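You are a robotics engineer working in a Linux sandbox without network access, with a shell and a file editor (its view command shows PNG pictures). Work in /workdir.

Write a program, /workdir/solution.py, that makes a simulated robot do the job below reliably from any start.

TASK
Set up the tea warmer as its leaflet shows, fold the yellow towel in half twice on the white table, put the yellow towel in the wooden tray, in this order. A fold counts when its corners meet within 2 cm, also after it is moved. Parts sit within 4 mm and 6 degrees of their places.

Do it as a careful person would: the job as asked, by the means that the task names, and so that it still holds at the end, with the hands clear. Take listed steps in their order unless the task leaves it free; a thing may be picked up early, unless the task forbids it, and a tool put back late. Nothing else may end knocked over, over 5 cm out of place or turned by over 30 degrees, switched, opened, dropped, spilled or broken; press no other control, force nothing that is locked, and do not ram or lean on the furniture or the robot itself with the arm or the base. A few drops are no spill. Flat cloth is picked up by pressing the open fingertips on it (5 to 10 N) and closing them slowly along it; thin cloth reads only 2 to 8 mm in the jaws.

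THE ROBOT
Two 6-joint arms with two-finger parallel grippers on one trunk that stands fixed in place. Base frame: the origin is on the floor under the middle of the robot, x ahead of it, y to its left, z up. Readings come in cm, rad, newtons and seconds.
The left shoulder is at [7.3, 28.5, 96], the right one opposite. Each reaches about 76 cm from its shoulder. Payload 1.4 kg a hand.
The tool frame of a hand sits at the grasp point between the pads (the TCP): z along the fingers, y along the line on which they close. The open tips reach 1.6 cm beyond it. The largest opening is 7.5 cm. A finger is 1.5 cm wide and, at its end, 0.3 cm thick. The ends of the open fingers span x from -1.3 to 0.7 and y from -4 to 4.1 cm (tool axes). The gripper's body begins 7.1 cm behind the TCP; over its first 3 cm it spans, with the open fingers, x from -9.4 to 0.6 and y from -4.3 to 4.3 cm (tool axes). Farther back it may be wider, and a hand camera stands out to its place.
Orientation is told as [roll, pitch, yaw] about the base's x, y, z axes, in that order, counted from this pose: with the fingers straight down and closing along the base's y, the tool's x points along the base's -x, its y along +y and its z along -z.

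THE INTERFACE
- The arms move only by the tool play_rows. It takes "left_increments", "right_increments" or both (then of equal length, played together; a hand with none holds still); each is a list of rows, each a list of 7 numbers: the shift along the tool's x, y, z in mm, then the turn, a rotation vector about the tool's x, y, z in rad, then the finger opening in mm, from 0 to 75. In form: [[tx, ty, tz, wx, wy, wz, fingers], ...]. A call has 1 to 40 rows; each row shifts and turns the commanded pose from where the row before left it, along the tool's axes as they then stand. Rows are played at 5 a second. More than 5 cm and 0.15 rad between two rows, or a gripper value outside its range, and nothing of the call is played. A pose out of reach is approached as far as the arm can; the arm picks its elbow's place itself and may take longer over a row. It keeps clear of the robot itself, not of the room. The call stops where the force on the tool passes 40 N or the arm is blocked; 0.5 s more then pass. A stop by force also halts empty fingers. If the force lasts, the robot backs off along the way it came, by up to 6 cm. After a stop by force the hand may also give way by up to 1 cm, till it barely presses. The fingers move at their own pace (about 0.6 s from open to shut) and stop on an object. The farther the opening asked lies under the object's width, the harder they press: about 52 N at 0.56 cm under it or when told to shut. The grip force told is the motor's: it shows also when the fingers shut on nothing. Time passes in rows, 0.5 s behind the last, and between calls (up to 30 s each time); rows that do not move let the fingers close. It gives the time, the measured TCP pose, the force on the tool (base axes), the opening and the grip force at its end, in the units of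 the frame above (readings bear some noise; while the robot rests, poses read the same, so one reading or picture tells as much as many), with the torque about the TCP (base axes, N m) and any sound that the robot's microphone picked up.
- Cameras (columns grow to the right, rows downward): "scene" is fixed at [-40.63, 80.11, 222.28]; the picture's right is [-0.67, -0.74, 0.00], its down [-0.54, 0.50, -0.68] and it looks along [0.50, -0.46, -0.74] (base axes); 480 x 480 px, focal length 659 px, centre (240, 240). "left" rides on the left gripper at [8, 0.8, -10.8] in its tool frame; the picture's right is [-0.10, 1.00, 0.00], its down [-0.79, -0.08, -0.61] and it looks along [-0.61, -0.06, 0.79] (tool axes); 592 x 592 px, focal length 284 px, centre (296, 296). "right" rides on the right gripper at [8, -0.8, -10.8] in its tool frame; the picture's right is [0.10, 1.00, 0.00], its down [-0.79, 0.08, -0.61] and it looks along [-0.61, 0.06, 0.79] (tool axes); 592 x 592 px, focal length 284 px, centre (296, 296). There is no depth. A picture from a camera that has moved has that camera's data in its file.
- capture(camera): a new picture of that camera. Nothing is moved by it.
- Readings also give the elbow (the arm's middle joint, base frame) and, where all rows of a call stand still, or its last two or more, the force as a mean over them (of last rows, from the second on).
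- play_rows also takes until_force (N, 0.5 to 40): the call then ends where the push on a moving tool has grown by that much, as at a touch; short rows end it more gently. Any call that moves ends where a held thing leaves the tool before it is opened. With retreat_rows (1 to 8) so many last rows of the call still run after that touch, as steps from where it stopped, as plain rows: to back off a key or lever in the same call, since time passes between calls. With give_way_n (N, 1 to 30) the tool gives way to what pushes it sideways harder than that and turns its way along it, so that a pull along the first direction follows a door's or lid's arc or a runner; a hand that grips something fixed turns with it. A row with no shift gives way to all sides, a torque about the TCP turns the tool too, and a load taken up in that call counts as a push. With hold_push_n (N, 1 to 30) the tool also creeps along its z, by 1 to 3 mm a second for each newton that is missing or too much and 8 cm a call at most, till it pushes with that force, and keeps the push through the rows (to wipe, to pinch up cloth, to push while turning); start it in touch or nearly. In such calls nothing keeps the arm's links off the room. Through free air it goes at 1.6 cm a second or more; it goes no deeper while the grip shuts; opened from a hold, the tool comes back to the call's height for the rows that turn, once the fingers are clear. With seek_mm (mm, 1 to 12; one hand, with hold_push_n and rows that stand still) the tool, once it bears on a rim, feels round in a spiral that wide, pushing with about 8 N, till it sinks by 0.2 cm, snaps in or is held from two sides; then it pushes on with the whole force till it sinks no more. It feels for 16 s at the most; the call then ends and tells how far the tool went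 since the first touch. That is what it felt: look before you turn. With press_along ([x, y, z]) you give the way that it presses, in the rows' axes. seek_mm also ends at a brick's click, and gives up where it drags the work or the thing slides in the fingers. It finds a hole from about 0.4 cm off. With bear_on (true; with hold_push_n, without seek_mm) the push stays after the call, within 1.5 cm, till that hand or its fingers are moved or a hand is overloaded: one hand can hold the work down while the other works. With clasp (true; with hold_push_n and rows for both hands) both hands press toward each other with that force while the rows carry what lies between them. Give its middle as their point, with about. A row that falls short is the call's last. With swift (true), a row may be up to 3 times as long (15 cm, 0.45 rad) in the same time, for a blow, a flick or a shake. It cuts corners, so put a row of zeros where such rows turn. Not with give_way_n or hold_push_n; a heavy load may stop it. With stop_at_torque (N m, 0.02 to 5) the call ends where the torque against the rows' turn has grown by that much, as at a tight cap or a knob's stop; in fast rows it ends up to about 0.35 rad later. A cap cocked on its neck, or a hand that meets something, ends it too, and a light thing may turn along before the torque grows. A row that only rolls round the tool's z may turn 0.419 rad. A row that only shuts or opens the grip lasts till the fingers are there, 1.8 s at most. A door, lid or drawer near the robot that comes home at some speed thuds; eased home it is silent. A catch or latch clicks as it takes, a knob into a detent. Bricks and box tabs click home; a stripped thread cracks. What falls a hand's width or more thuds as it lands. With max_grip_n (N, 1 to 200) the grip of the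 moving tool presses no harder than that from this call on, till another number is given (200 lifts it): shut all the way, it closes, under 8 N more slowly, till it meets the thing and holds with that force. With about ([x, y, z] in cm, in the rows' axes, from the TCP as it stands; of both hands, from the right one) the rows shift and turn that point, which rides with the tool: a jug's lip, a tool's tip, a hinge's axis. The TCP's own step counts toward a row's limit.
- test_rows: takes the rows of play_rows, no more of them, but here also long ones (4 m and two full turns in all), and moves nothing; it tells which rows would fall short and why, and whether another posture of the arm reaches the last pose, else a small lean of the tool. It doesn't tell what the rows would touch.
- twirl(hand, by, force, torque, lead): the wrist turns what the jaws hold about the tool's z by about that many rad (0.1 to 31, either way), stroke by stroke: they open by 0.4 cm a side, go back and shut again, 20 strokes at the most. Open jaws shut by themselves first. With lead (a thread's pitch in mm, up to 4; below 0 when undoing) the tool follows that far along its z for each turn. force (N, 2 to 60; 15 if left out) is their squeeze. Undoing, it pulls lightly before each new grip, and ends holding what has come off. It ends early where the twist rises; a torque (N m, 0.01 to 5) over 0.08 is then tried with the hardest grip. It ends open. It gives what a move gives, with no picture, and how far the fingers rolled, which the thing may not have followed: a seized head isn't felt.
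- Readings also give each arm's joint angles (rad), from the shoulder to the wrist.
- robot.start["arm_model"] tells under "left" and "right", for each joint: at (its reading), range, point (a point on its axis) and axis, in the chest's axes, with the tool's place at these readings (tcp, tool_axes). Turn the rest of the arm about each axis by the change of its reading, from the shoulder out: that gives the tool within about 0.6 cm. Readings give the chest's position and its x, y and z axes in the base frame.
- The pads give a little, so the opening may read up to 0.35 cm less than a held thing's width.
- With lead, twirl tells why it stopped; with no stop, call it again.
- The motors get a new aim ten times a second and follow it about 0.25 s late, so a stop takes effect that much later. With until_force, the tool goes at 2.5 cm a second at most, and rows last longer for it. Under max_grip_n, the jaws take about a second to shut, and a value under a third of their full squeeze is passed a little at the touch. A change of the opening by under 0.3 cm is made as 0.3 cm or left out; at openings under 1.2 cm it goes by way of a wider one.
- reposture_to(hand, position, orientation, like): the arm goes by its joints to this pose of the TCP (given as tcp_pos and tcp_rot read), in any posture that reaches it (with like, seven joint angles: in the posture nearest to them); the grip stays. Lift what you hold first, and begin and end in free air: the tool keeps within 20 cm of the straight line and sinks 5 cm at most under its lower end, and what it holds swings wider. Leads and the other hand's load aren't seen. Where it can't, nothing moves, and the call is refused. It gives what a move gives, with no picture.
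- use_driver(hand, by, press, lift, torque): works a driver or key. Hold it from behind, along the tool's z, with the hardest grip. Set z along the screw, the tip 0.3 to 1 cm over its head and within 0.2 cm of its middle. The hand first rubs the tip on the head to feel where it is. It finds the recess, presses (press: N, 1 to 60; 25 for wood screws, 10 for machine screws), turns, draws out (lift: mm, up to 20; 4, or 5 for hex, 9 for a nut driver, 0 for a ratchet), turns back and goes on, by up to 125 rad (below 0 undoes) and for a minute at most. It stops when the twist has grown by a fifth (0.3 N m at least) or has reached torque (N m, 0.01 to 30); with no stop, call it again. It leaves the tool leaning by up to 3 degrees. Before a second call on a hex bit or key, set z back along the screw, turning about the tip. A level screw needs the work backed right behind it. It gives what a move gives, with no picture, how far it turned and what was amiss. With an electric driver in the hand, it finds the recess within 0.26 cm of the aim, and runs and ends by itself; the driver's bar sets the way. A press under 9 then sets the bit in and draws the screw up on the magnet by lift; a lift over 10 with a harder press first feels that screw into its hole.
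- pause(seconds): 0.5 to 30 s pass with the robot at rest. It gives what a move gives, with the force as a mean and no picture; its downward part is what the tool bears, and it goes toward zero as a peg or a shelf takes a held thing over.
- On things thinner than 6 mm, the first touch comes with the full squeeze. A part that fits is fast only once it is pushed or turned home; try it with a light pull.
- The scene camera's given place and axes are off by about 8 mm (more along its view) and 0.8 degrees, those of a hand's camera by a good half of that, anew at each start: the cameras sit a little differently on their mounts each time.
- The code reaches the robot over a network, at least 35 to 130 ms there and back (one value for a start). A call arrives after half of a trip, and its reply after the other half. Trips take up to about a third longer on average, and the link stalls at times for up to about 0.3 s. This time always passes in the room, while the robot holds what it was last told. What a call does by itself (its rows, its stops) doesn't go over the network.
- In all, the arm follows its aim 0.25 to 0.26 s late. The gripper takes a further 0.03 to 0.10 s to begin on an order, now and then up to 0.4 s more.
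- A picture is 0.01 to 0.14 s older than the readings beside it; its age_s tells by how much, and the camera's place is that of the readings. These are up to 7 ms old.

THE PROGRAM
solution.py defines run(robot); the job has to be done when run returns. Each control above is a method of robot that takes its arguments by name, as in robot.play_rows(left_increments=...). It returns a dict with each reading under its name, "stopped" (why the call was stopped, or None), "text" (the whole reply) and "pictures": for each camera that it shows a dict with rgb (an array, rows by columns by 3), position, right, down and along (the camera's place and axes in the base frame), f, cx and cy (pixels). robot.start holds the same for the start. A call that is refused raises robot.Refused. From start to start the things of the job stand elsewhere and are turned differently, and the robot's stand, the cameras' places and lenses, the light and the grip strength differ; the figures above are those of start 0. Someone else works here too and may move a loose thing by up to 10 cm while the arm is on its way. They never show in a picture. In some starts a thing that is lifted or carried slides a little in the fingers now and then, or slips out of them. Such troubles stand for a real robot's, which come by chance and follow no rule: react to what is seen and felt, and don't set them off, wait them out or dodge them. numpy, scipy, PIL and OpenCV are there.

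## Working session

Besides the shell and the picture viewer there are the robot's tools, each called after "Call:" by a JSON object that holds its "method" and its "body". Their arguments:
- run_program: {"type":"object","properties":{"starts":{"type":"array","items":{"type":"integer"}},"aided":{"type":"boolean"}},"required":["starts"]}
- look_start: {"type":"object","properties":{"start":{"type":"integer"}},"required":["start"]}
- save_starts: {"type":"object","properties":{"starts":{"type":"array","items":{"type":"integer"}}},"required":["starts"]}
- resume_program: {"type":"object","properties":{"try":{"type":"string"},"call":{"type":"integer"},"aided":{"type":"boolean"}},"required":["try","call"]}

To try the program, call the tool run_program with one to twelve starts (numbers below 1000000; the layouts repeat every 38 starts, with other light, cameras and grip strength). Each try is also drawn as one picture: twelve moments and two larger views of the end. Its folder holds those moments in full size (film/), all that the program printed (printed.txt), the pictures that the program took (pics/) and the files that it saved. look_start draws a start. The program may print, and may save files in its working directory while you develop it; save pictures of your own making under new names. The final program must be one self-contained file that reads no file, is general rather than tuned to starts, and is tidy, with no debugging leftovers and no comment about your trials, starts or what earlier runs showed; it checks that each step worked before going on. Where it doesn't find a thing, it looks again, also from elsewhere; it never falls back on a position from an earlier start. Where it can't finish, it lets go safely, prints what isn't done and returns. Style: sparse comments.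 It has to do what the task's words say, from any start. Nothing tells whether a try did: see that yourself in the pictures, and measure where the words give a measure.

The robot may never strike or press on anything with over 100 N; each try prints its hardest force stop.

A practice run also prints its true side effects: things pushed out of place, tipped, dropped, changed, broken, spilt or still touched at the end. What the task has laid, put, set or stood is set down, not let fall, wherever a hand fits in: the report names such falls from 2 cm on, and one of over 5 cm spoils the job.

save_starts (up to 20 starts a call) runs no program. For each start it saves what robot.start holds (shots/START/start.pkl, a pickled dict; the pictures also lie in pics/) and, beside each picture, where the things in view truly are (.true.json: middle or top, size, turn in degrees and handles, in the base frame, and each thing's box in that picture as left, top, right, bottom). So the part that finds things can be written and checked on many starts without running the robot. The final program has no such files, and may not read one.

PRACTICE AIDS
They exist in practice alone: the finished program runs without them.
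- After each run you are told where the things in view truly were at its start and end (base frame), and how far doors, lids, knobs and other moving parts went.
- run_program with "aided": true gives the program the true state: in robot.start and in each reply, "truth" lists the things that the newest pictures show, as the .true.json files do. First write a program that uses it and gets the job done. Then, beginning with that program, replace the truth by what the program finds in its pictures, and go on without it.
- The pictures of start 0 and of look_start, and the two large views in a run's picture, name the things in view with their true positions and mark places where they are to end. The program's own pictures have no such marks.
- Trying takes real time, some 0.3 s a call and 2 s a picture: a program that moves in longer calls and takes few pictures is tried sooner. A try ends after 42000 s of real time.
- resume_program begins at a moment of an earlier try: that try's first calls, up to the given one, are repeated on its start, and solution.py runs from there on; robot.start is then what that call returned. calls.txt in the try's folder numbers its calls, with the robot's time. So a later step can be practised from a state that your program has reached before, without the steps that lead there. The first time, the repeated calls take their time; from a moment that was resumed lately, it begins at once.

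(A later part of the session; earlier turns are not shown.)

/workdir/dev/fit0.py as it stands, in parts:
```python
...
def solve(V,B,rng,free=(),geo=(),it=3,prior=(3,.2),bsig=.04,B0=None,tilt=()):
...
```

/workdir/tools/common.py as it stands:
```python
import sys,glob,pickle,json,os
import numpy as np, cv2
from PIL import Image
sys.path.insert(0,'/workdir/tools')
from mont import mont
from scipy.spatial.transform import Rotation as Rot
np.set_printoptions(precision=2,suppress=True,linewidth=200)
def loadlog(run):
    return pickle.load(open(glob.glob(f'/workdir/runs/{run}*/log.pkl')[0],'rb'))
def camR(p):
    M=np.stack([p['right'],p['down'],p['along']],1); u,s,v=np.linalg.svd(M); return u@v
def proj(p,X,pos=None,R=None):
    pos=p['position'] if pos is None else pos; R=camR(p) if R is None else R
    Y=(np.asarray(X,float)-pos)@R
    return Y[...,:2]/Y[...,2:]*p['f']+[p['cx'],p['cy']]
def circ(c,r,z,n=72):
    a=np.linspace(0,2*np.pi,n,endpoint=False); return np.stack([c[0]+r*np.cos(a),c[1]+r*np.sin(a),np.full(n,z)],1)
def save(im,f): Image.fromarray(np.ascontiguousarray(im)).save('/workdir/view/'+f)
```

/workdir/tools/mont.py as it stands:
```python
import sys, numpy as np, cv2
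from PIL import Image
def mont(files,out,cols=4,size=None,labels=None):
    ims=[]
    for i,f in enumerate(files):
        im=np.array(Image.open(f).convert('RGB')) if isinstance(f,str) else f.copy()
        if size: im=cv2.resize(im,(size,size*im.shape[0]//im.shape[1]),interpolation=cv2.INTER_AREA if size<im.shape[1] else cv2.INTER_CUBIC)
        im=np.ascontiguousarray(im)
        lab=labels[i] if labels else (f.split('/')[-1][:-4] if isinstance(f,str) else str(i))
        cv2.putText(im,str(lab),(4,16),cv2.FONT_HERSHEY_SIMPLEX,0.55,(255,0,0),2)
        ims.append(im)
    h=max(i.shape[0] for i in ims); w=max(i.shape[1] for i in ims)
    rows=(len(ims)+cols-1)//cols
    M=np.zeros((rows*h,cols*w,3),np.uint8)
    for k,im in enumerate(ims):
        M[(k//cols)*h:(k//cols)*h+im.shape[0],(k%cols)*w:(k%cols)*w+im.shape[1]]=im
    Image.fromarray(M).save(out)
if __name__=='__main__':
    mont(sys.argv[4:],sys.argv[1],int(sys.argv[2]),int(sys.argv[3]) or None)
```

View /workdir/view/m.png

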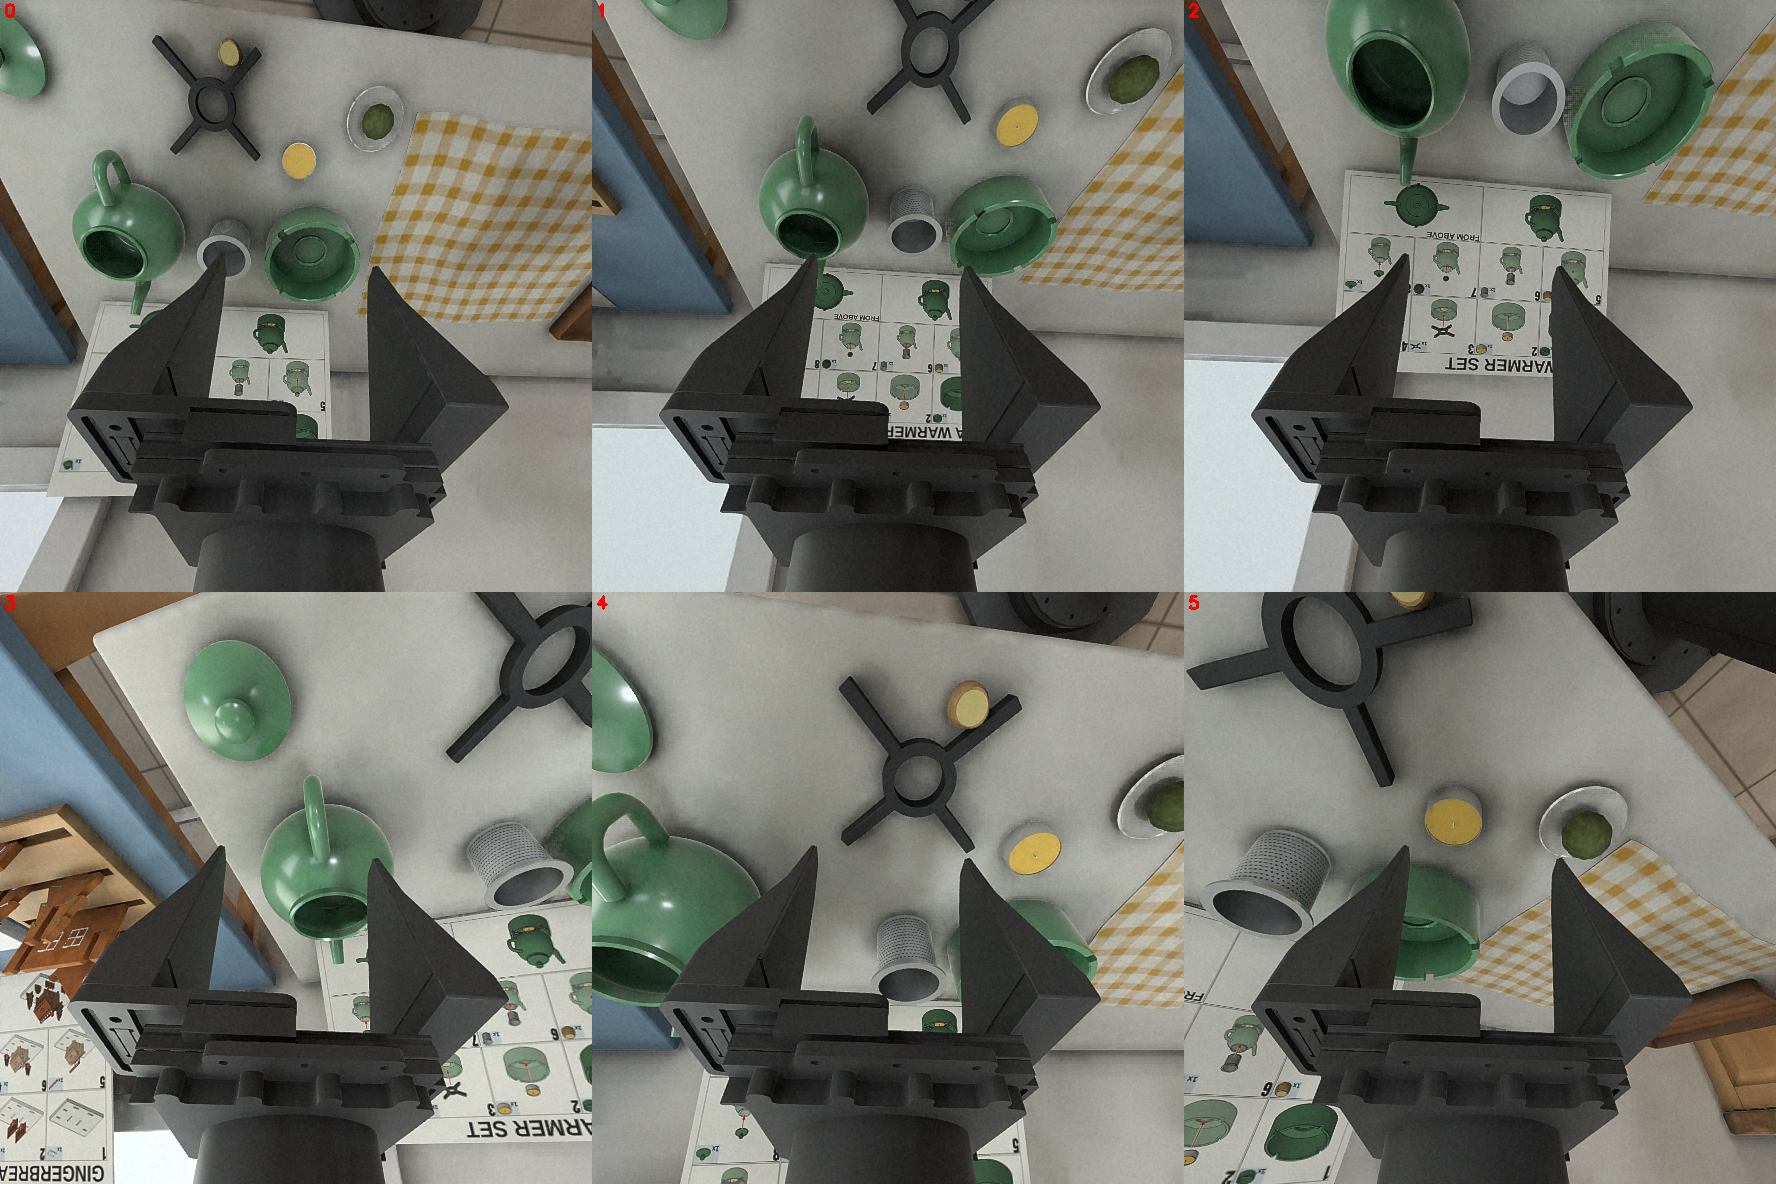

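```bash
mkdir -p /workdir/src; cd /workdir; df -h . | tail -1
cat > src/a_core.py <<'E'
"""Sets up the tea warmer, folds the towel twice and lays it in the tray. Lengths are in cm."""
import cv2
import numpy as np
from scipy import ndimage
from scipy.spatial.transform import Rotation as Rot

TABLE = 74.0  # the world frame is tied to the table top; the hand cameras find how far off the arms read it
UP = np.array([0.0, 0.0, 1.0])
DOWNWARD = np.diag([-1.0, 1.0, -1.0])
norm = np.linalg.norm


class Failed(Exception):
    pass


# ---------------------------------------------------------------- poses

def pose(p, R=np.eye(3)):
    T = np.eye(4)
    T[:3, :3], T[:3, 3] = R, p
    return T


def turn(v):
    return Rot.from_rotvec(v).as_matrix()


def turn_of(R):
    return Rot.from_matrix(R).as_rotvec()


def apply(T, X):
    return np.asarray(X, float) @ T[:3, :3].T + T[:3, 3]


def inv(T):
    return pose(-T[:3, :3].T @ T[:3, 3], T[:3, :3].T)


def nudged(T, e):
    """T shifted by e[:3] and turned about its own origin by e[3:], in base axes."""
    return pose(T[:3, 3] + e[:3], turn(e[3:]) @ T[:3, :3])


def shifted(T, d):
    return pose(T[:3, 3] + d, T[:3, :3])


def gap(A, B):
    """The nudge that takes A to B."""
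    return np.r_[B[:3, 3] - A[:3, 3], turn_of(B[:3, :3] @ A[:3, :3].T)]


def aim(p, yaw=0.0, lean=0.0, roll=0.0):
    """Tool pose in degrees; lean tips the fingers away from the hand's camera."""
    return pose(p, Rot.from_euler('xyz', [roll, -lean, yaw], degrees=True).as_matrix() @ DOWNWARD)


def yaw_of(T):
    return np.degrees(np.arctan2(T[1, 0], T[0, 0]))


def wrap(angle, period=360.0):
    return (angle + period / 2) % period - period / 2


def heading(yaw):
    return np.array([np.cos(np.radians(yaw)), np.sin(np.radians(yaw)), 0.0])


def unit(v):
    return v / np.maximum(norm(v, axis=-1, keepdims=True), 1e-9)


# ---------------------------------------------------------------- arms

class Arm:
    """Kinematics of one arm, and a linear model of how far the tool lies from its reading."""

    MASSES = (1.0, 0.8, 0.4, 0.75)
    # Spread of: tool offset, joint offsets, joint sag per N m, base height, and what is left over at a posture.
    SPREAD = np.r_[[0.25] * 3, np.radians([1.5, 1.5, 3.0]), np.radians([1.0, 1.5, 1.5, 1.5, 1.5, 3.0]),
                   np.radians([0.01, 0.2, 0.3, 0.7, 1.5, 1.5]), 0.7, [0.1] * 3, np.radians([0.3] * 3)]

    def __init__(self, start, side):
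        model = start['arm_model'][side]
        self.side = side
        self.sign = 1.0 if side == 'left' else -1.0
        self.joints = [j for j, (low, high) in enumerate(model['range']) if high > low]
        chest = pose(start['chest position'], np.array(start['chest axes']).T)
        self.at = np.array(model['at'])[self.joints]
        self.low, self.high = np.array(model['range'])[self.joints].T
        self.axes = unit(np.array(model['axis'])[self.joints]) @ chest[:3, :3].T
        self.points = apply(chest, np.array(model['point'])[self.joints])
        self.tool = chest @ pose(model['tcp'], turn(turn_of(np.array(model['tool_axes']).T)))
        self.opening = 7.5
        self.load = 0.0
        self.read(start)

    def read(self, reply):
        side = self.side
        self.q = np.array(reply[side + '_joint angles'])[self.joints]
        self.reading = pose(reply[side + '_tcp_pos'], Rot.from_euler('xyz', reply[side + '_tcp_rot']).as_matrix() @ DOWNWARD)
        self.force = np.array(reply[side + '_force'])
        self.width = reply[side + '_width']

    def forward(self, q):
        n = len(q)
        R, t = np.tile(np.eye(3), (n, 1, 1)), np.zeros((n, 3))
        axes, points = np.zeros((n, 6, 3)), np.zeros((n, 6, 3))
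        for j, (a, p) in enumerate(zip(self.axes, self.points)):
            axes[:, j], points[:, j] = R @ a, R @ p + t
            R = R @ turn(np.outer(q[:, j] - self.at[j], a))
            t = points[:, j] - R @ p
        tcp = R @ self.tool[:3, 3] + t
        jacobian = np.concatenate([np.cross(axes, tcp[:, None] - points), axes], 2).transpose(0, 2, 1)
        return tcp, R @ self.tool[:3, :3], jacobian, axes, points

    def inverse(self, poses):
        """Joint angles for the poses, and the room (rad) left to the limits; negative when out of reach."""
        T = np.array(poses)
        offset = T[:, :2, 3] - self.points[0, :2]
        q = np.tile([0.0, 0.5, 1.4, 0.9, 1.57, 0.0], (len(T), 1))
        q[:, 0] = np.arctan2(offset[:, 1], offset[:, 0]) * self.axes[0, 2]
        weight = np.repeat([0.1, 1.0], 3)
        for _ in range(22):
            tcp, R, J = self.forward(q)[:3]
            e = np.c_[T[:, :3, 3] - tcp, turn_of(T[:, :3, :3] @ R.transpose(0, 2, 1))] * weight
            J = J * weight[:, None]
            Jt = J.transpose(0, 2, 1)
            step = np.linalg.solve(Jt @ J + 0.003 * np.eye(6), Jt @ e[..., None])[..., 0]
            step /= np.maximum(1.0, abs(step).max(1, keepdims=True) / 0.4)
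            q = np.clip(q + step, self.low - [0, 0, -0.1, 0.5, 0, 1.2], self.high + [0, 0, 0, 0.5, 0, 1.2])
        room = np.minimum(q - self.low - [0, 0, 0.2, 0, 0.3, 0], self.high - q - [0, 0, 0, 0, 0.3, 0]).min(1)
        return q, np.where(norm(e, axis=1) < 0.01, room, -1.0)

    def sensitivity(self, q):
        """Nudge of the true tool pose per unit of each error term."""
        tcp, R, J, axes, points = (v[0] for v in self.forward(q[None]))
        weights = zip(self.MASSES + (self.load,), (*points[2:5], points[5] + 4 * R[:, 2], tcp), (2, 3, 4, 6, 6))
        torque = sum(m * 0.098 * (axes * np.cross(UP, x - points)).sum(1) * (np.arange(6) < k) for m, x, k in weights)
        return np.c_[np.kron(np.eye(2), R), J, J * torque, np.eye(6)[:, 2], np.eye(6)]


def rows_between(start, stops, openings, counts):
    rows = []
    for stop, opening, n in zip(stops, openings, counts):
        R, step = start[:3, :3], gap(start, stop) / n
        for _ in range(n):
            rows.append([*map(float, R.T @ step[:3] * 10), *map(float, R.T @ step[3:]), float(opening * 10)])
            R = turn(step[3:]) @ R
        start = stop
    return rows
E
cat > dev/rec.py <<'E'


# ======== development wrapper ========
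import pickle, time, traceback
np.set_printoptions(precision=2, suppress=True, linewidth=220)
_LOG = open('dev.txt', 'w', buffering=1)
def log(*a): print(*a, file=_LOG)
def _strip(r):
    r = dict(r)
    if 'pictures' in r: r['pictures'] = {c: {k: v for k, v in p.items() if k != 'rgb'} for c, p in r['pictures'].items()}
    return r
class Rec:
    def __init__(s, robot):
        s.r = robot; s.start = robot.start; s.Refused = robot.Refused; s.n = 0; s.truth = {}
        s.f = open('rec.pkl', 'wb'); pickle.dump(robot.start, s.f); s.note(robot.start)
    def note(s, r):
        s.seen = [t['name'] for t in r.get('truth') or []]
        for t in r.get('truth') or []: s.truth[t['name']] = t
    def __getattr__(s, name):
        def call(**k):
            t = time.time(); s.n += 1
            r = getattr(s.r, name)(**k); s.note(r)
            pickle.dump((name, k, _strip(r)), s.f); s.f.flush()
            if name == 'play_rows':
                o = {a: b for a, b in k.items() if 'incre' not in a}
                for h in ('left', 'right'):
                    if h + '_increments' in k:
                        log(f'  #{s.n} t{r["clock"]:.0f} {h[0]} n{len(k[h+"_increments"])}', np.array(r[h + '_tcp_pos']), np.degrees(r[h + '_tcp_rot']).round(0), 'F', r[h + '_force'], 'w', r[h + '_width'], r[h + '_finger_force'], o or '', r['stopped'] or '', r.get('sound') or '', f'{time.time()-t:.1f}s')
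            else: log(f'  #{s.n}', name, k, f'{time.time()-t:.1f}s')
            return r
        return call
E
cat > dev/x_simple.py <<'E'

class B:
    def __init__(s, robot):
        s.r = robot; s.arm = {h: Arm(robot.start, h) for h in ('left', 'right')}
    def go(s, speed=3., n=1, open=None, **k):
        paths = {h: k.pop(h) for h in ('left', 'right') if h in k}
        paths = {h: p if isinstance(p, list) else [p] for h, p in paths.items()}
        cnt = 0
        for h, p in paths.items():
            a = s.arm[h]
            if open is not None: a.opening = open
            cnt = np.maximum(cnt, [max(n, np.ceil(norm(g[:3]) / speed), np.ceil(norm(g[3:]) / .12)) for g in map(gap, [a.reading] + p, p)]).astype(int)
            room = a.inverse(p)[1]
            if room.min() < 0: log('  reach', h, room)
        rows = {h: rows_between(s.arm[h].reading, p, [s.arm[h].opening] * len(p), cnt) for h, p in paths.items()}
        for i in range(0, sum(cnt), 40): s.play({h: r[i:i + 40] for h, r in rows.items()}, **k)
    def play(s, rows, **k):
        r = s.r.play_rows(**{h + '_increments': v for h, v in rows.items()}, **k)
        for a in s.arm.values(): a.read(r)
        s.last = r
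        return r
    def grip(s, hands, ws, **k):
        for h in hands: s.arm[h].opening = ws[-1]
        return s.play({h: [[0, 0, 0, 0, 0, 0, float(w * 10)] for w in ws] for h in hands}, **k)
    def look(s, *cams):
        for c in cams: s.r.capture(camera=c)
        t = s.r.truth['yellow towel']; log('TOWEL', {k: v for k, v in t.items() if k not in ('name', 'box', 'corners')})
        return np.array(t['own_corners'])
E
cat > dev/x1.py <<'E'
def run(robot):
    robot = Rec(robot); b = B(robot); H = ('left', 'right')
    C = b.look(); L, R = C[0], C[1]
    P = {'left': L + [2, -4, 0], 'right': R + [2, 4, 0]}
    for p in P.values(): p[2] = 74
    at = lambda d, lean=15: {h: aim(P[h] + d, 0, lean) for h in H}
    b.go(**at([0, 0, 15])); b.look(*H)
    b.go(**at([0, 0, 3.5]), open=4.); b.look(*H)
    for h in H:
        b.go(**{h: at([0, 0, 0])[h]}, speed=.3, until_force=4)
        b.look(h)
        r = b.grip([h], [4.] * 5, hold_push_n=7); log(r['text'])
        r = b.grip([h], list(np.linspace(4, 0, 11)) + [0, 0], hold_push_n=7); log(r['text'])
        b.look(h)
    b.go(**at([0, 0, 6]), speed=1); b.look('scene', *H)
    b.go(**at([-4, 0, 10]), speed=1.5); b.look('scene', *H)
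    b.go(**at([6, 0, 14]), speed=1.5); b.look('scene', *H)
    b.go(**at([15, 0, 9], 20), speed=1.5); b.look('scene', *H)
    b.go(**at([22, 0, 3], 30), speed=1.5); b.look('scene', *H)
    b.grip(H, [1, 2, 3, 3]); b.look('scene', *H)
    b.go(**at([12, 0, 18], 20), speed=1.5); b.look('scene', *H)
E
cat src/a_core.py dev/rec.py dev/x_simple.py dev/x1.py > solution.py
python - <<'E'
import sys,pickle,time; sys.path.insert(0,'/workdir/src')
from a_core import *
np.set_printoptions(precision=2,suppress=True,linewidth=200)
d=pickle.load(open('/workdir/shots/0/start.pkl','rb'))
for h in ('left','right'):
    a=Arm(d,h); t=time.time(); print(a.inverse([a.reading]),a.q,time.time()-t)
    for lean in(0,15,30,40):
        print(h,lean)
        xs=np.arange(20,76,4)
        for y in (-70,-55,-40,-25,-15,-5,5,15,30):
            print(y,''.join('#' if r>0.03 else '.' for r in a.inverse([aim([x,y*(1 if h=='right' else -1),76],0,lean) for x in xs])[1]),end='  ')
        print()
E
```

```text
/dev/vda        252G  2.3G   79G   3% /
(array([[0.86, 0.49, 1.26, 1.39, 1.57, 0.86]]), array([0.15])) [0.86 0.48 1.26 1.39 1.57 0.86] 0.01862049102783203
left 0
-70 #####.........  -55 ########......  -40 #########.....  -25 #########.....  -15 #########.....  -5 ########......  5 ######........  15 ###...........  30 ..............  
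left 15
-70 ######........  -55 #########.....  -40 ###########...  -25 ###########...  -15 ##########....  -5 #########.....  5 ########......  15 #####.........  30 ..............  
left 30
-70 ########......  -55 ###########...  -40 ############..  -25 .###########..  -15 ############..  -5 ###########...  5 #########.....  15 ######........  30 ..............  
left 40
-70 #########.....  -55 ############..  -40 ..###########.  -25 ...##########.  -15 #############.  -5 ############..  5 ##########....  15 ########......  30 ..............  
(array([[-0.87,  0.05,  1.74,  1.35,  1.58, -0.87]]), array([0.19])) [-0.87  0.05  1.74  1.35  1.58 -0.87] 0.005337715148925781
right 0
-70 #####.........  -55 ########......  -40 #########.....  -25 #########.....  -15 #########.....  -5 ########......  5 ######........  15 ###...........  30 ..............  
right 15
-70 ######........  -55 #########.....  -40 ###########...  -25 ###########...  -15 ##########....  -5 #########.....  5 ########......  15 #####.........  30 ..............  
right 30
-70 ########......  -55 ###########...  -40 ############..  -25 .###########..  -15 ############..  -5 ###########...  5 #########.....  15 ######........  30 ..............  
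right 40
-70 #########.....  -55 ############..  -40 ..###########.  -25 ...##########.  -15 #############.  -5 ############..  5 ##########....  15 ########......  30 ..............  
```

Call:
{"method": "run_program", "body": {"starts": [0], "aided": true}}

```text
start 0: the program ran to its end; ended at 41 s after 44 calls; force stops 0; side effects: none; picture: runs/008_start0/film.png
truly, at the start (base frame, cm): green tea warmer middle [54.0, -29.5, 76.5], turned -45.0 degrees; tealight middle [42.5, -33.0, 74.8], turned -90.0 degrees; cross grate middle [36.8, -40.8, 74.6], turned -44.0 degrees; green teapot middle [51.0, -53.8, 78.4], turned 178.0 degrees; ginger piece middle [42.6, -41.6, 74.8], turned -91.0 degrees; steel infuser middle [55.2, -42.9, 77.0], turned -95.0 degrees; blooming tea ball middle [38.7, -25.1, 76.0], turned -98.0 degrees; green teapot lid middle [35.3, -60.5, 75.9], turned 89.0 degrees; yellow towel middle [51.5, -2.1, 74.1], its own corners [[35.4, 16.2, 74.2], [36.6, -20.0, 74.3], [66.7, -19.9, 74.1], [65.5, 16.4, 74.1]], 100% lying open; white table top [56.5, -13.0, 74.0], turned -90.0 degrees; towel tray top [52.2, 27.4, 74.5], turned 0.0 degrees; little dish middle [38.7, -25.1, 74.6], turned -98.0 degrees; wooden tray middle [52.2, 27.4, 75.2], turned 0.0 degrees; gingerbread roof middle [31.5, -85.5, 75.2], turned 0.0 degrees; lower tree half middle [45.5, -81.1, 78.7], turned -90.0 degrees
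truly, at the end (base frame, cm): green tea warmer middle [54.0, -29.5, 76.5], turned -45.0 degrees; tealight middle [42.5, -33.0, 74.8], turned -90.0 degrees; cross grate middle [36.8, -40.8, 74.6], turned -44.0 degrees; green teapot middle [51.0, -53.8, 78.4], turned 178.0 degrees; ginger piece middle [42.6, -41.6, 74.8], turned -91.0 degrees; steel infuser middle [55.2, -42.9, 77.0], turned -95.0 degrees; blooming tea ball middle [38.7, -25.1, 76.0], turned -98.0 degrees; green teapot lid middle [35.3, -60.5, 75.9], turned 89.0 degrees; yellow towel middle [53.2, -5.9, 74.4], its own corners [[35.6, 4.1, 74.2], [59.9, -19.1, 76.2], [61.3, -24.1, 74.1], [61.3, 11.7, 74.1]], 58% lying open; white table top [56.5, -13.0, 74.0], turned -90.0 degrees; towel tray top [52.2, 27.4, 74.5], turned 0.0 degrees; little dish middle [38.7, -25.1, 74.6], turned -98.0 degrees; wooden tray middle [52.2, 27.4, 75.2], turned 0.0 degrees; teapot leaflet middle [73.9, -43.0, 85.4], turned -90.0 degrees
```

```bash
cd /workdir/runs/008_start0; cut -c1-260 dev.txt | grep -v "^left_\|^right_\|^chest\|^clock"; ls pics | grep png | tr '\n' ' '
```

```text
TOWEL {'centre': [51.5, -2.1, 74.1], 'top_z': 74.3, 'own_corners': [[35.4, 16.2, 74.2], [36.6, -20.0, 74.3], [66.7, -19.9, 74.1], [65.5, 16.4, 74.1]], 'lies_open': 1.0}
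  #1 t3 l n14 [37.38 12.19 88.96] [  0. -15.   0.] F [0.1, -1.2, -0.4] w 7.51 0.0    2.0s
  #1 t3 r n14 [ 38.55 -15.92  89.08] [  0. -15.  -0.] F [-0.9, 0.0, 0.6] w 7.51 0.1    2.0s
  #2 capture {'camera': 'left'} 0.6s
  #3 capture {'camera': 'right'} 0.5s
TOWEL {'centre': [51.5, -2.1, 74.1], 'top_z': 74.3, 'own_corners': [[35.4, 16.2, 74.2], [36.6, -20.0, 74.3], [66.7, -19.9, 74.1], [65.5, 16.4, 74.1]], 'lies_open': 1.0}
  #4 t5 l n4 [37.59 12.01 77.77] [ -0. -16.  -0.] F [0.3, -0.9, 1.0] w 4.0 0.1    0.8s
  #4 t5 r n4 [ 38.74 -15.98  77.79] [  0. -16.  -0.] F [-0.6, 0.1, 0.0] w 4.0 0.1    0.8s
  #5 capture {'camera': 'left'} 0.5s
  #6 capture {'camera': 'right'} 0.5s
TOWEL {'centre': [51.5, -2.1, 74.1], 'top_z': 74.3, 'own_corners': [[35.4, 16.2, 74.2], [36.6, -20.0, 74.3], [66.7, -19.9, 74.1], [65.5, 16.4, 74.1]], 'lies_open': 1.0}
  #7 t7 l n13 [37.51 12.13 76.51] [ -0. -16.  -0.] F [-0.7, 0.4, 1.4] w 4.0 0.0 {'until_force': 4} stopped in row 7 (left hand): the force on the tool changed by as much as was asked; the commanded pose now lies on the row's line, as far along as the tool got 
  #8 capture {'camera': 'left'} 0.8s
TOWEL {'centre': [51.5, -2.1, 74.1], 'top_z': 74.3, 'own_corners': [[35.4, 16.3, 74.2], [36.6, -20.0, 74.3], [66.7, -19.8, 74.1], [65.4, 16.4, 74.1]], 'lies_open': 1.0}
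  #9 t9 l n5 [37.72 12.15 76.39] [ -0. -15.  -0.] F [-2.7, 0.1, 6.2] w 4.0 0.0 {'hold_push_n': 7}   3.4s
left joints allow a turn about the tool's z of: [2.618, -1.571]
  #10 t12 l n13 [38.29 11.57 76.21] [ -2. -16.   0.] F [-1.5, -0.8, 8.3] w 0.0 39.9 {'hold_push_n': 7}   7.9s
left joints allow a turn about the tool's z of: [2.618, -1.571]
  #11 capture {'camera': 'left'} 0.6s
TOWEL {'centre': [51.5, -1.4, 74.1], 'top_z': 74.4, 'own_corners': [[36.2, 17.2, 74.1], [35.8, -18.5, 74.3], [65.8, -19.8, 74.1], [66.1, 16.5, 74.1]], 'lies_open': 1.0}
  #12 t14 r n13 [ 38.77 -15.96  76.24] [  0. -16.  -0.] F [-0.6, 0.8, 0.5] w 4.0 0.0 {'until_force': 4} stopped in row 8 (right hand): the force on the tool changed by as much as was asked; the commanded pose now lies on the row's line, as far along as the too
  #13 capture {'camera': 'right'} 0.6s
TOWEL {'centre': [51.5, -1.4, 74.1], 'top_z': 74.3, 'own_corners': [[36.2, 17.2, 74.2], [35.8, -18.5, 74.3], [65.8, -19.8, 74.1], [66.1, 16.5, 74.1]], 'lies_open': 1.0}
  #14 t16 r n5 [ 39.12 -15.82  76.11] [  1. -16.  -0.] F [-1.7, -1.8, 5.8] w 4.0 0.1 {'hold_push_n': 7}   3.6s
right joints allow a turn about the tool's z of: [1.571, -2.618]
  #15 t25 r n13 [ 39.67 -15.29  76.09] [  2. -16.  -1.] F [-1.0, 0.7, 8.6] w 0.26 25.0 {'hold_push_n': 7}   22.2s
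right joints allow a turn about the tool's z of: [1.571, -2.618]
  #16 capture {'camera': 'right'} 1.0s
TOWEL {'centre': [51.4, -1.7, 74.1], 'top_z': 76.4, 'own_corners': [[35.7, 16.7, 74.2], [37.8, -17.1, 75.2], [65.8, -19.9, 74.1], [65.8, 16.4, 74.1]], 'lies_open': 1.0}
  #17 t27 l n5 [37.26 12.3  79.6 ] [  0. -15.  -0.] F [0.2, -0.7, -0.7] w 0.0 40.1    4.2s
  #17 t27 r n5 [ 38.16 -16.49  78.34] [ -1. -14.   0.] F [2.3, 0.6, -1.6] w 0.26 24.6    4.2s
  #18 capture {'camera': 'scene'} 0.5s
  #19 capture {'camera': 'left'} 0.6s
  #20 capture {'camera': 'right'} 0.6s
TOWEL {'centre': [49.7, -3.3, 74.2], 'top_z': 78.8, 'own_corners': [[33.9, 15.0, 74.2], [36.1, -18.2, 77.5], [64.2, -21.5, 74.1], [64.0, 14.8, 74.1]], 'lies_open': 1.0}
  #21 t28 l n5 [33.57 12.21 84.15] [  0. -15.  -0.] F [1.1, -0.3, -1.7] w 0.0 40.1    4.5s
  #21 t28 r n5 [ 34.72 -15.96  84.18] [ -0. -15.   0.] F [1.4, 0.1, -1.0] w 0.26 23.9    4.5s
  #22 capture {'camera': 'scene'} 0.5s
  #23 capture {'camera': 'left'} 0.5s
  #24 capture {'camera': 'right'} 0.6s
TOWEL {'centre': [46.5, -5.3, 75.3], 'top_z': 84.5, 'own_corners': [[32.1, 13.8, 74.2], [32.6, -17.9, 83.3], [58.4, -24.3, 74.1], [62.0, 11.4, 74.1]], 'lies_open': 0.94}
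  #25 t31 l n8 [43.24 12.07 88.13] [  0. -16.   0.] F [-1.7, 0.7, -0.4] w 0.0 39.8    6.5s
  #25 t31 r n8 [ 44.4  -16.04  88.09] [ -0. -15.   0.] F [-1.2, -0.7, 0.2] w 0.26 24.4    6.5s
  #26 capture {'camera': 'scene'} 0.5s
  #27 capture {'camera': 'left'} 0.7s
  #28 capture {'camera': 'right'} 0.9s
TOWEL {'centre': [48.4, -5.7, 76.0], 'top_z': 88.4, 'own_corners': [[31.4, 10.0, 74.2], [42.4, -17.8, 87.2], [59.1, -24.5, 74.1], [61.4, 11.5, 74.1]], 'lies_open': 0.78}
  #29 t33 l n8 [52.38 12.25 83.18] [ -0. -20.  -0.] F [-0.1, -0.2, 0.0] w 0.0 39.8    7.0s
  #29 t33 r n8 [ 53.71 -15.78  83.01] [  0. -20.  -0.] F [-1.1, -0.2, 0.4] w 0.26 24.4    7.0s
  #30 capture {'camera': 'scene'} 0.7s
  #31 capture {'camera': 'left'} 0.7s
  #32 capture {'camera': 'right'} 0.7s
TOWEL {'centre': [50.6, -5.6, 75.2], 'top_z': 83.0, 'own_corners': [[32.5, 7.0, 74.2], [51.6, -17.4, 81.7], [59.2, -24.5, 74.1], [61.4, 11.5, 74.1]], 'lies_open': 0.65}
  #33 t36 l n7 [59.42 11.96 76.92] [ -0. -30.   0.] F [-5.5, 1.3, 1.4] w 0.0 40.0    5.9s
  #33 t36 r n7 [ 60.47 -16.1   77.27] [  0. -30.   0.] F [-2.2, -0.4, 0.5] w 0.26 24.4    5.9s
  #34 capture {'camera': 'scene'} 0.5s
  #35 capture {'camera': 'left'} 0.6s
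  #36 capture {'camera': 'right'} 0.6s
TOWEL {'centre': [53.1, -6.1, 74.5], 'top_z': 76.5, 'own_corners': [[35.7, 4.2, 74.2], [58.5, -17.6, 75.3], [60.8, -24.5, 74.1], [61.3, 11.6, 74.1]], 'lies_open': 0.58}
  #37 t37 l n4 [59.57 12.06 76.79] [ -0. -30.   0.] F [-0.4, 0.2, 0.8] w 2.99 0.1    4.2s
  #37 t37 r n4 [ 60.56 -16.21  77.03] [  0. -30.   0.] F [1.5, 1.0, 0.8] w 2.99 0.1    4.3s
  #38 capture {'camera': 'scene'} 0.5s
  #39 capture {'camera': 'left'} 0.6s
  #40 capture {'camera': 'right'} 0.6s
TOWEL {'centre': [53.2, -5.9, 74.4], 'top_z': 76.8, 'own_corners': [[35.6, 4.1, 74.2], [59.1, -16.9, 76.7], [61.3, -24.1, 74.1], [61.3, 11.6, 74.1]], 'lies_open': 0.58}
  #41 t41 l n13 [49.3  12.48 91.53] [  1. -20.  -0.] F [2.9, -1.1, 0.3] w 2.99 0.1    5.1s
  #41 t41 r n13 [ 50.47 -16.11  91.52] [ -1. -19.   0.] F [0.3, 0.0, -0.5] w 2.99 0.1    5.1s
  #42 capture {'camera': 'scene'} 0.4s
  #43 capture {'camera': 'left'} 0.4s
  #44 capture {'camera': 'right'} 0.4s
TOWEL {'centre': [53.2, -5.9, 74.4], 'top_z': 76.9, 'own_corners': [[35.6, 4.1, 74.2], [59.9, -19.1, 76.2], [61.3, -24.1, 74.1], [61.3, 11.7, 74.1]], 'lies_open': 0.58}
000_left.png 000_right.png 000_scene.png 002_left.png 003_right.png 005_left.png 006_right.png 009_left.png 012_left.png 015_right.png 019_right.png 021_scene.png 022_left.png 023_right.png 025_scene.png 026_left.png 027_right.png 029_scene.png 030_left.png 031_right.png 033_scene.png 034_left.png 035_right.png 037_scene.png 038_left.png 039_right.png 041_scene.png 042_left.png 043_right.png 045_scene.png 046_left.png 047_right.png 
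```

View /workdir/runs/008_start0/film.png

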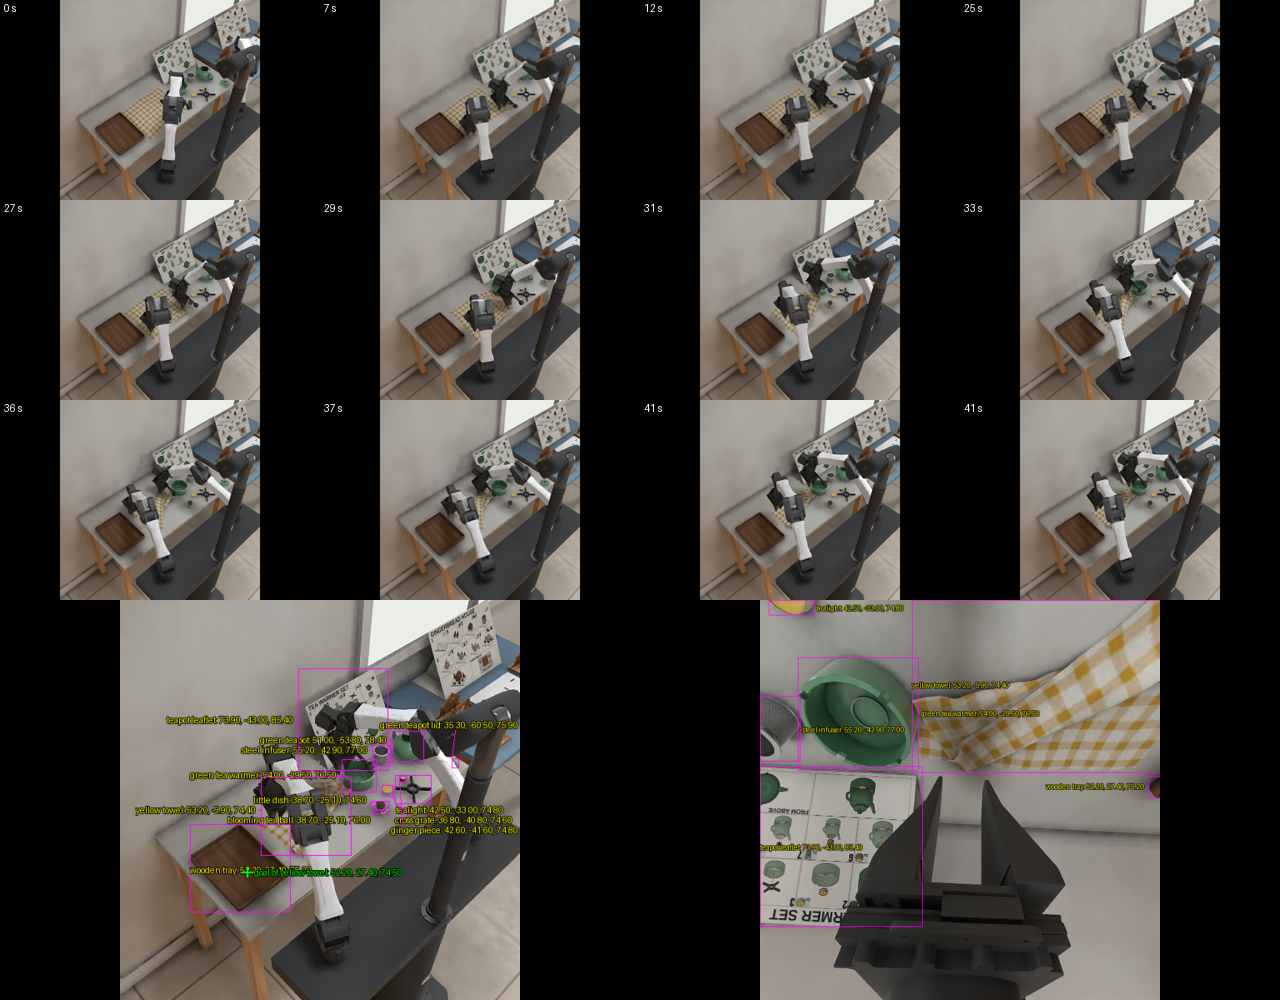

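```bash
cd /workdir/runs/008_start0/pics; python /workdir/tools/mont.py /workdir/view/m.png 4 440 005_left.png 009_left.png 012_left.png 022_left.png 015_right.png 019_right.png 023_right.png 027_right.png 031_right.png 035_right.png 039_right.png 043_right.png
```

```text
(no output)
```

View /workdir/view/m.png

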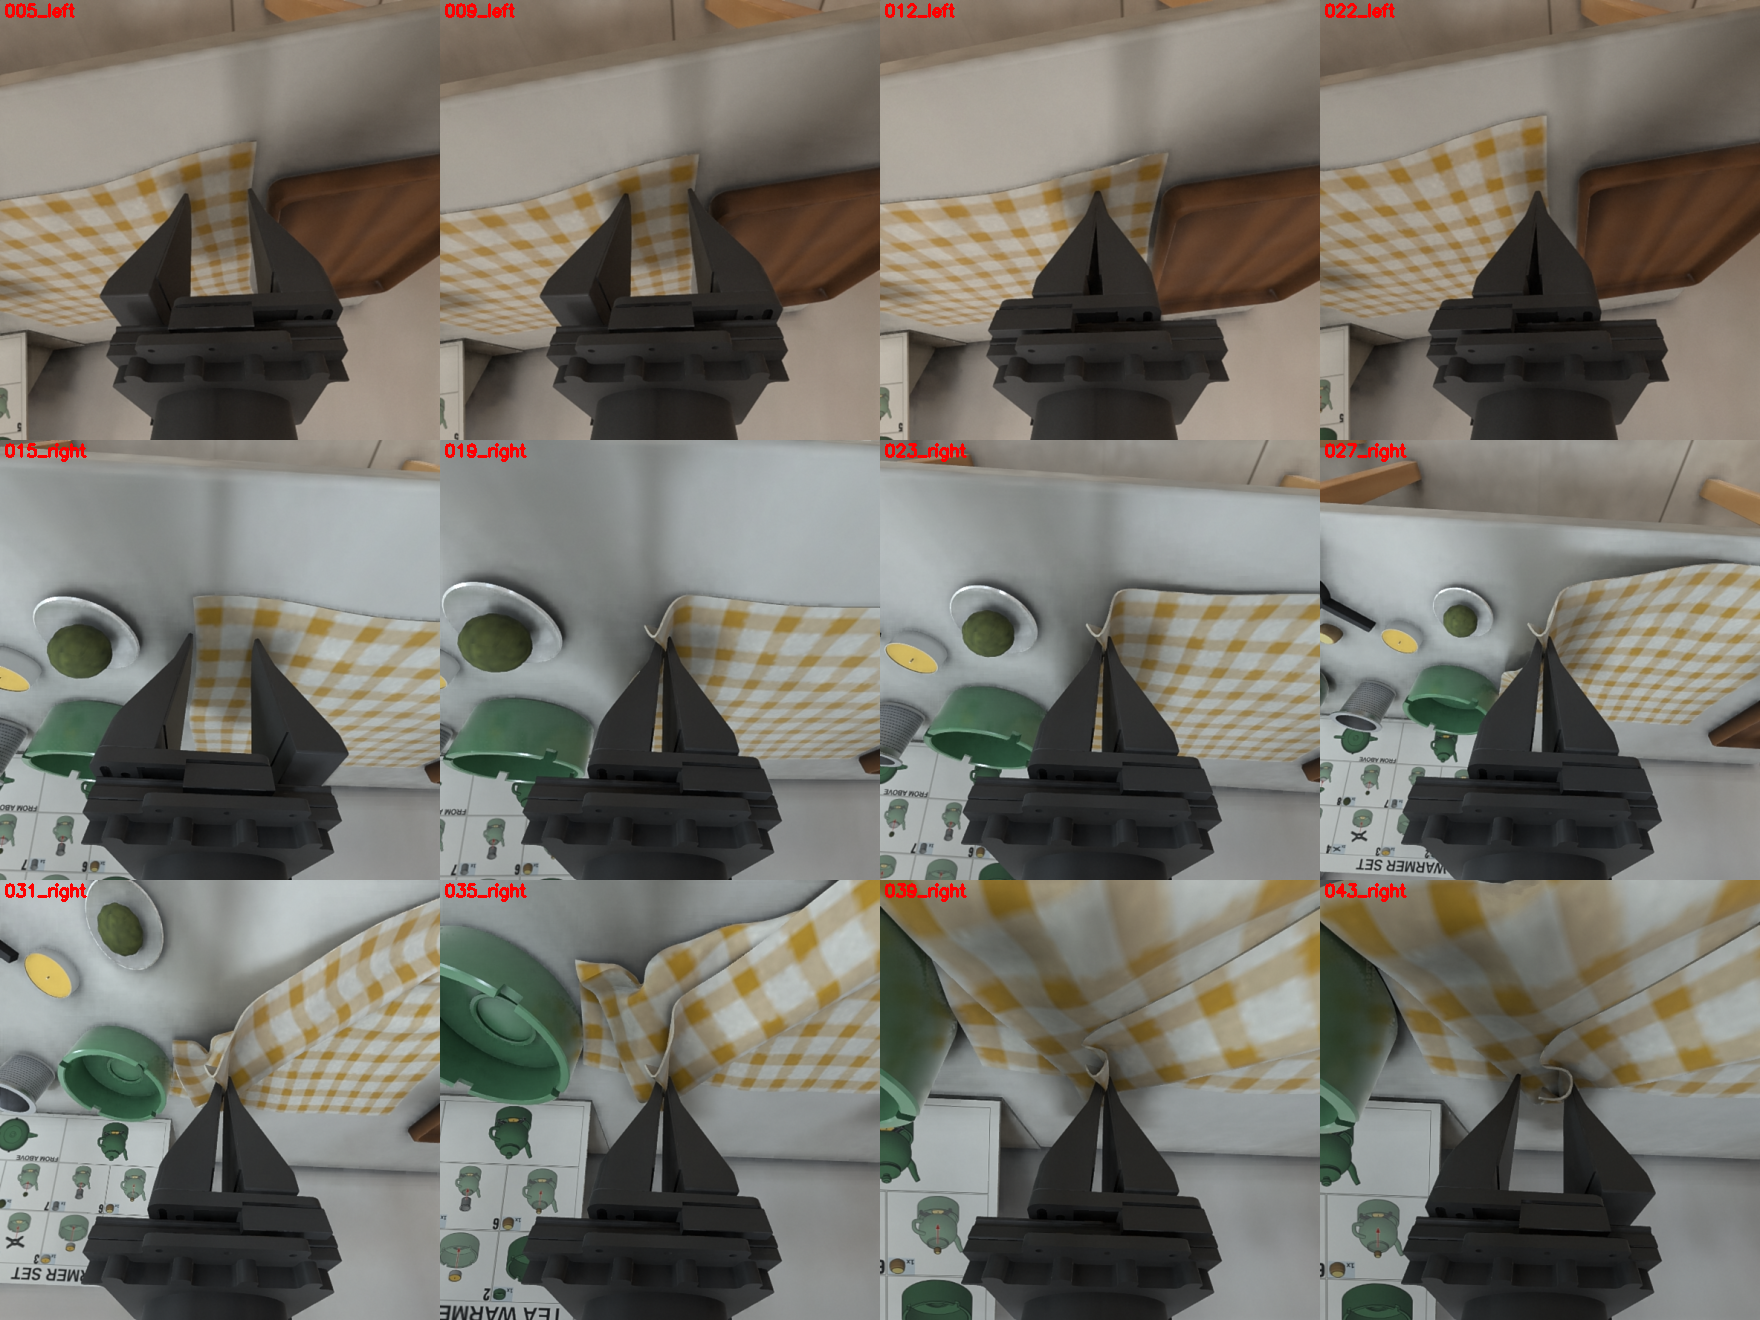

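```bash
cd /workdir; python - <<'E'
import sys; sys.path.insert(0,'tools')
from common import *
S=[pickle.load(open(f'shots/{s}/start.pkl','rb')) for s in range(38)]
for h in('left','right'):
    P=np.array([np.r_[d[h+'_tcp_pos'],np.degrees(d[h+'_tcp_rot'])] for d in S]); print(h,P.min(0),P.max(0))
print([ (s,tuple(np.round(d['left_tcp_pos'][:2]).astype(int).tolist()),tuple(np.round(d['right_tcp_pos'][:2]).astype(int).tolist())) for s,d in enumerate(S)][:14])
mont([d['pictures']['right']['rgb'][:400] for d in S[:30]],'view/m.png',5,380)
print(np.__version__)
E
```

```text
left [26.49 -4.19 96.72 -1.09 -0.29 -0.23] [ 32.12  13.75 101.06   0.8    0.52   0.11]
right [ 17.06 -53.72  96.59  -1.03  -0.4   -0.4 ] [ 34.81 -15.47 103.2    0.57   0.69   0.29]
[(0, (27, 0), (20, -52)), (1, (27, 5), (31, -25)), (2, (26, 6), (22, -51)), (3, (30, 14), (30, -15)), (4, (31, 13), (35, -19)), (5, (27, 3), (22, -51)), (6, (27, -1), (32, -36)), (7, (27, 1), (20, -52)), (8, (27, 5), (32, -31)), (9, (27, 3), (31, -30)), (10, (27, 1), (18, -54)), (11, (31, 11), (25, -48)), (12, (27, 2), (32, -29)), (13, (31, 12), (24, -48))]
2.3.5
```

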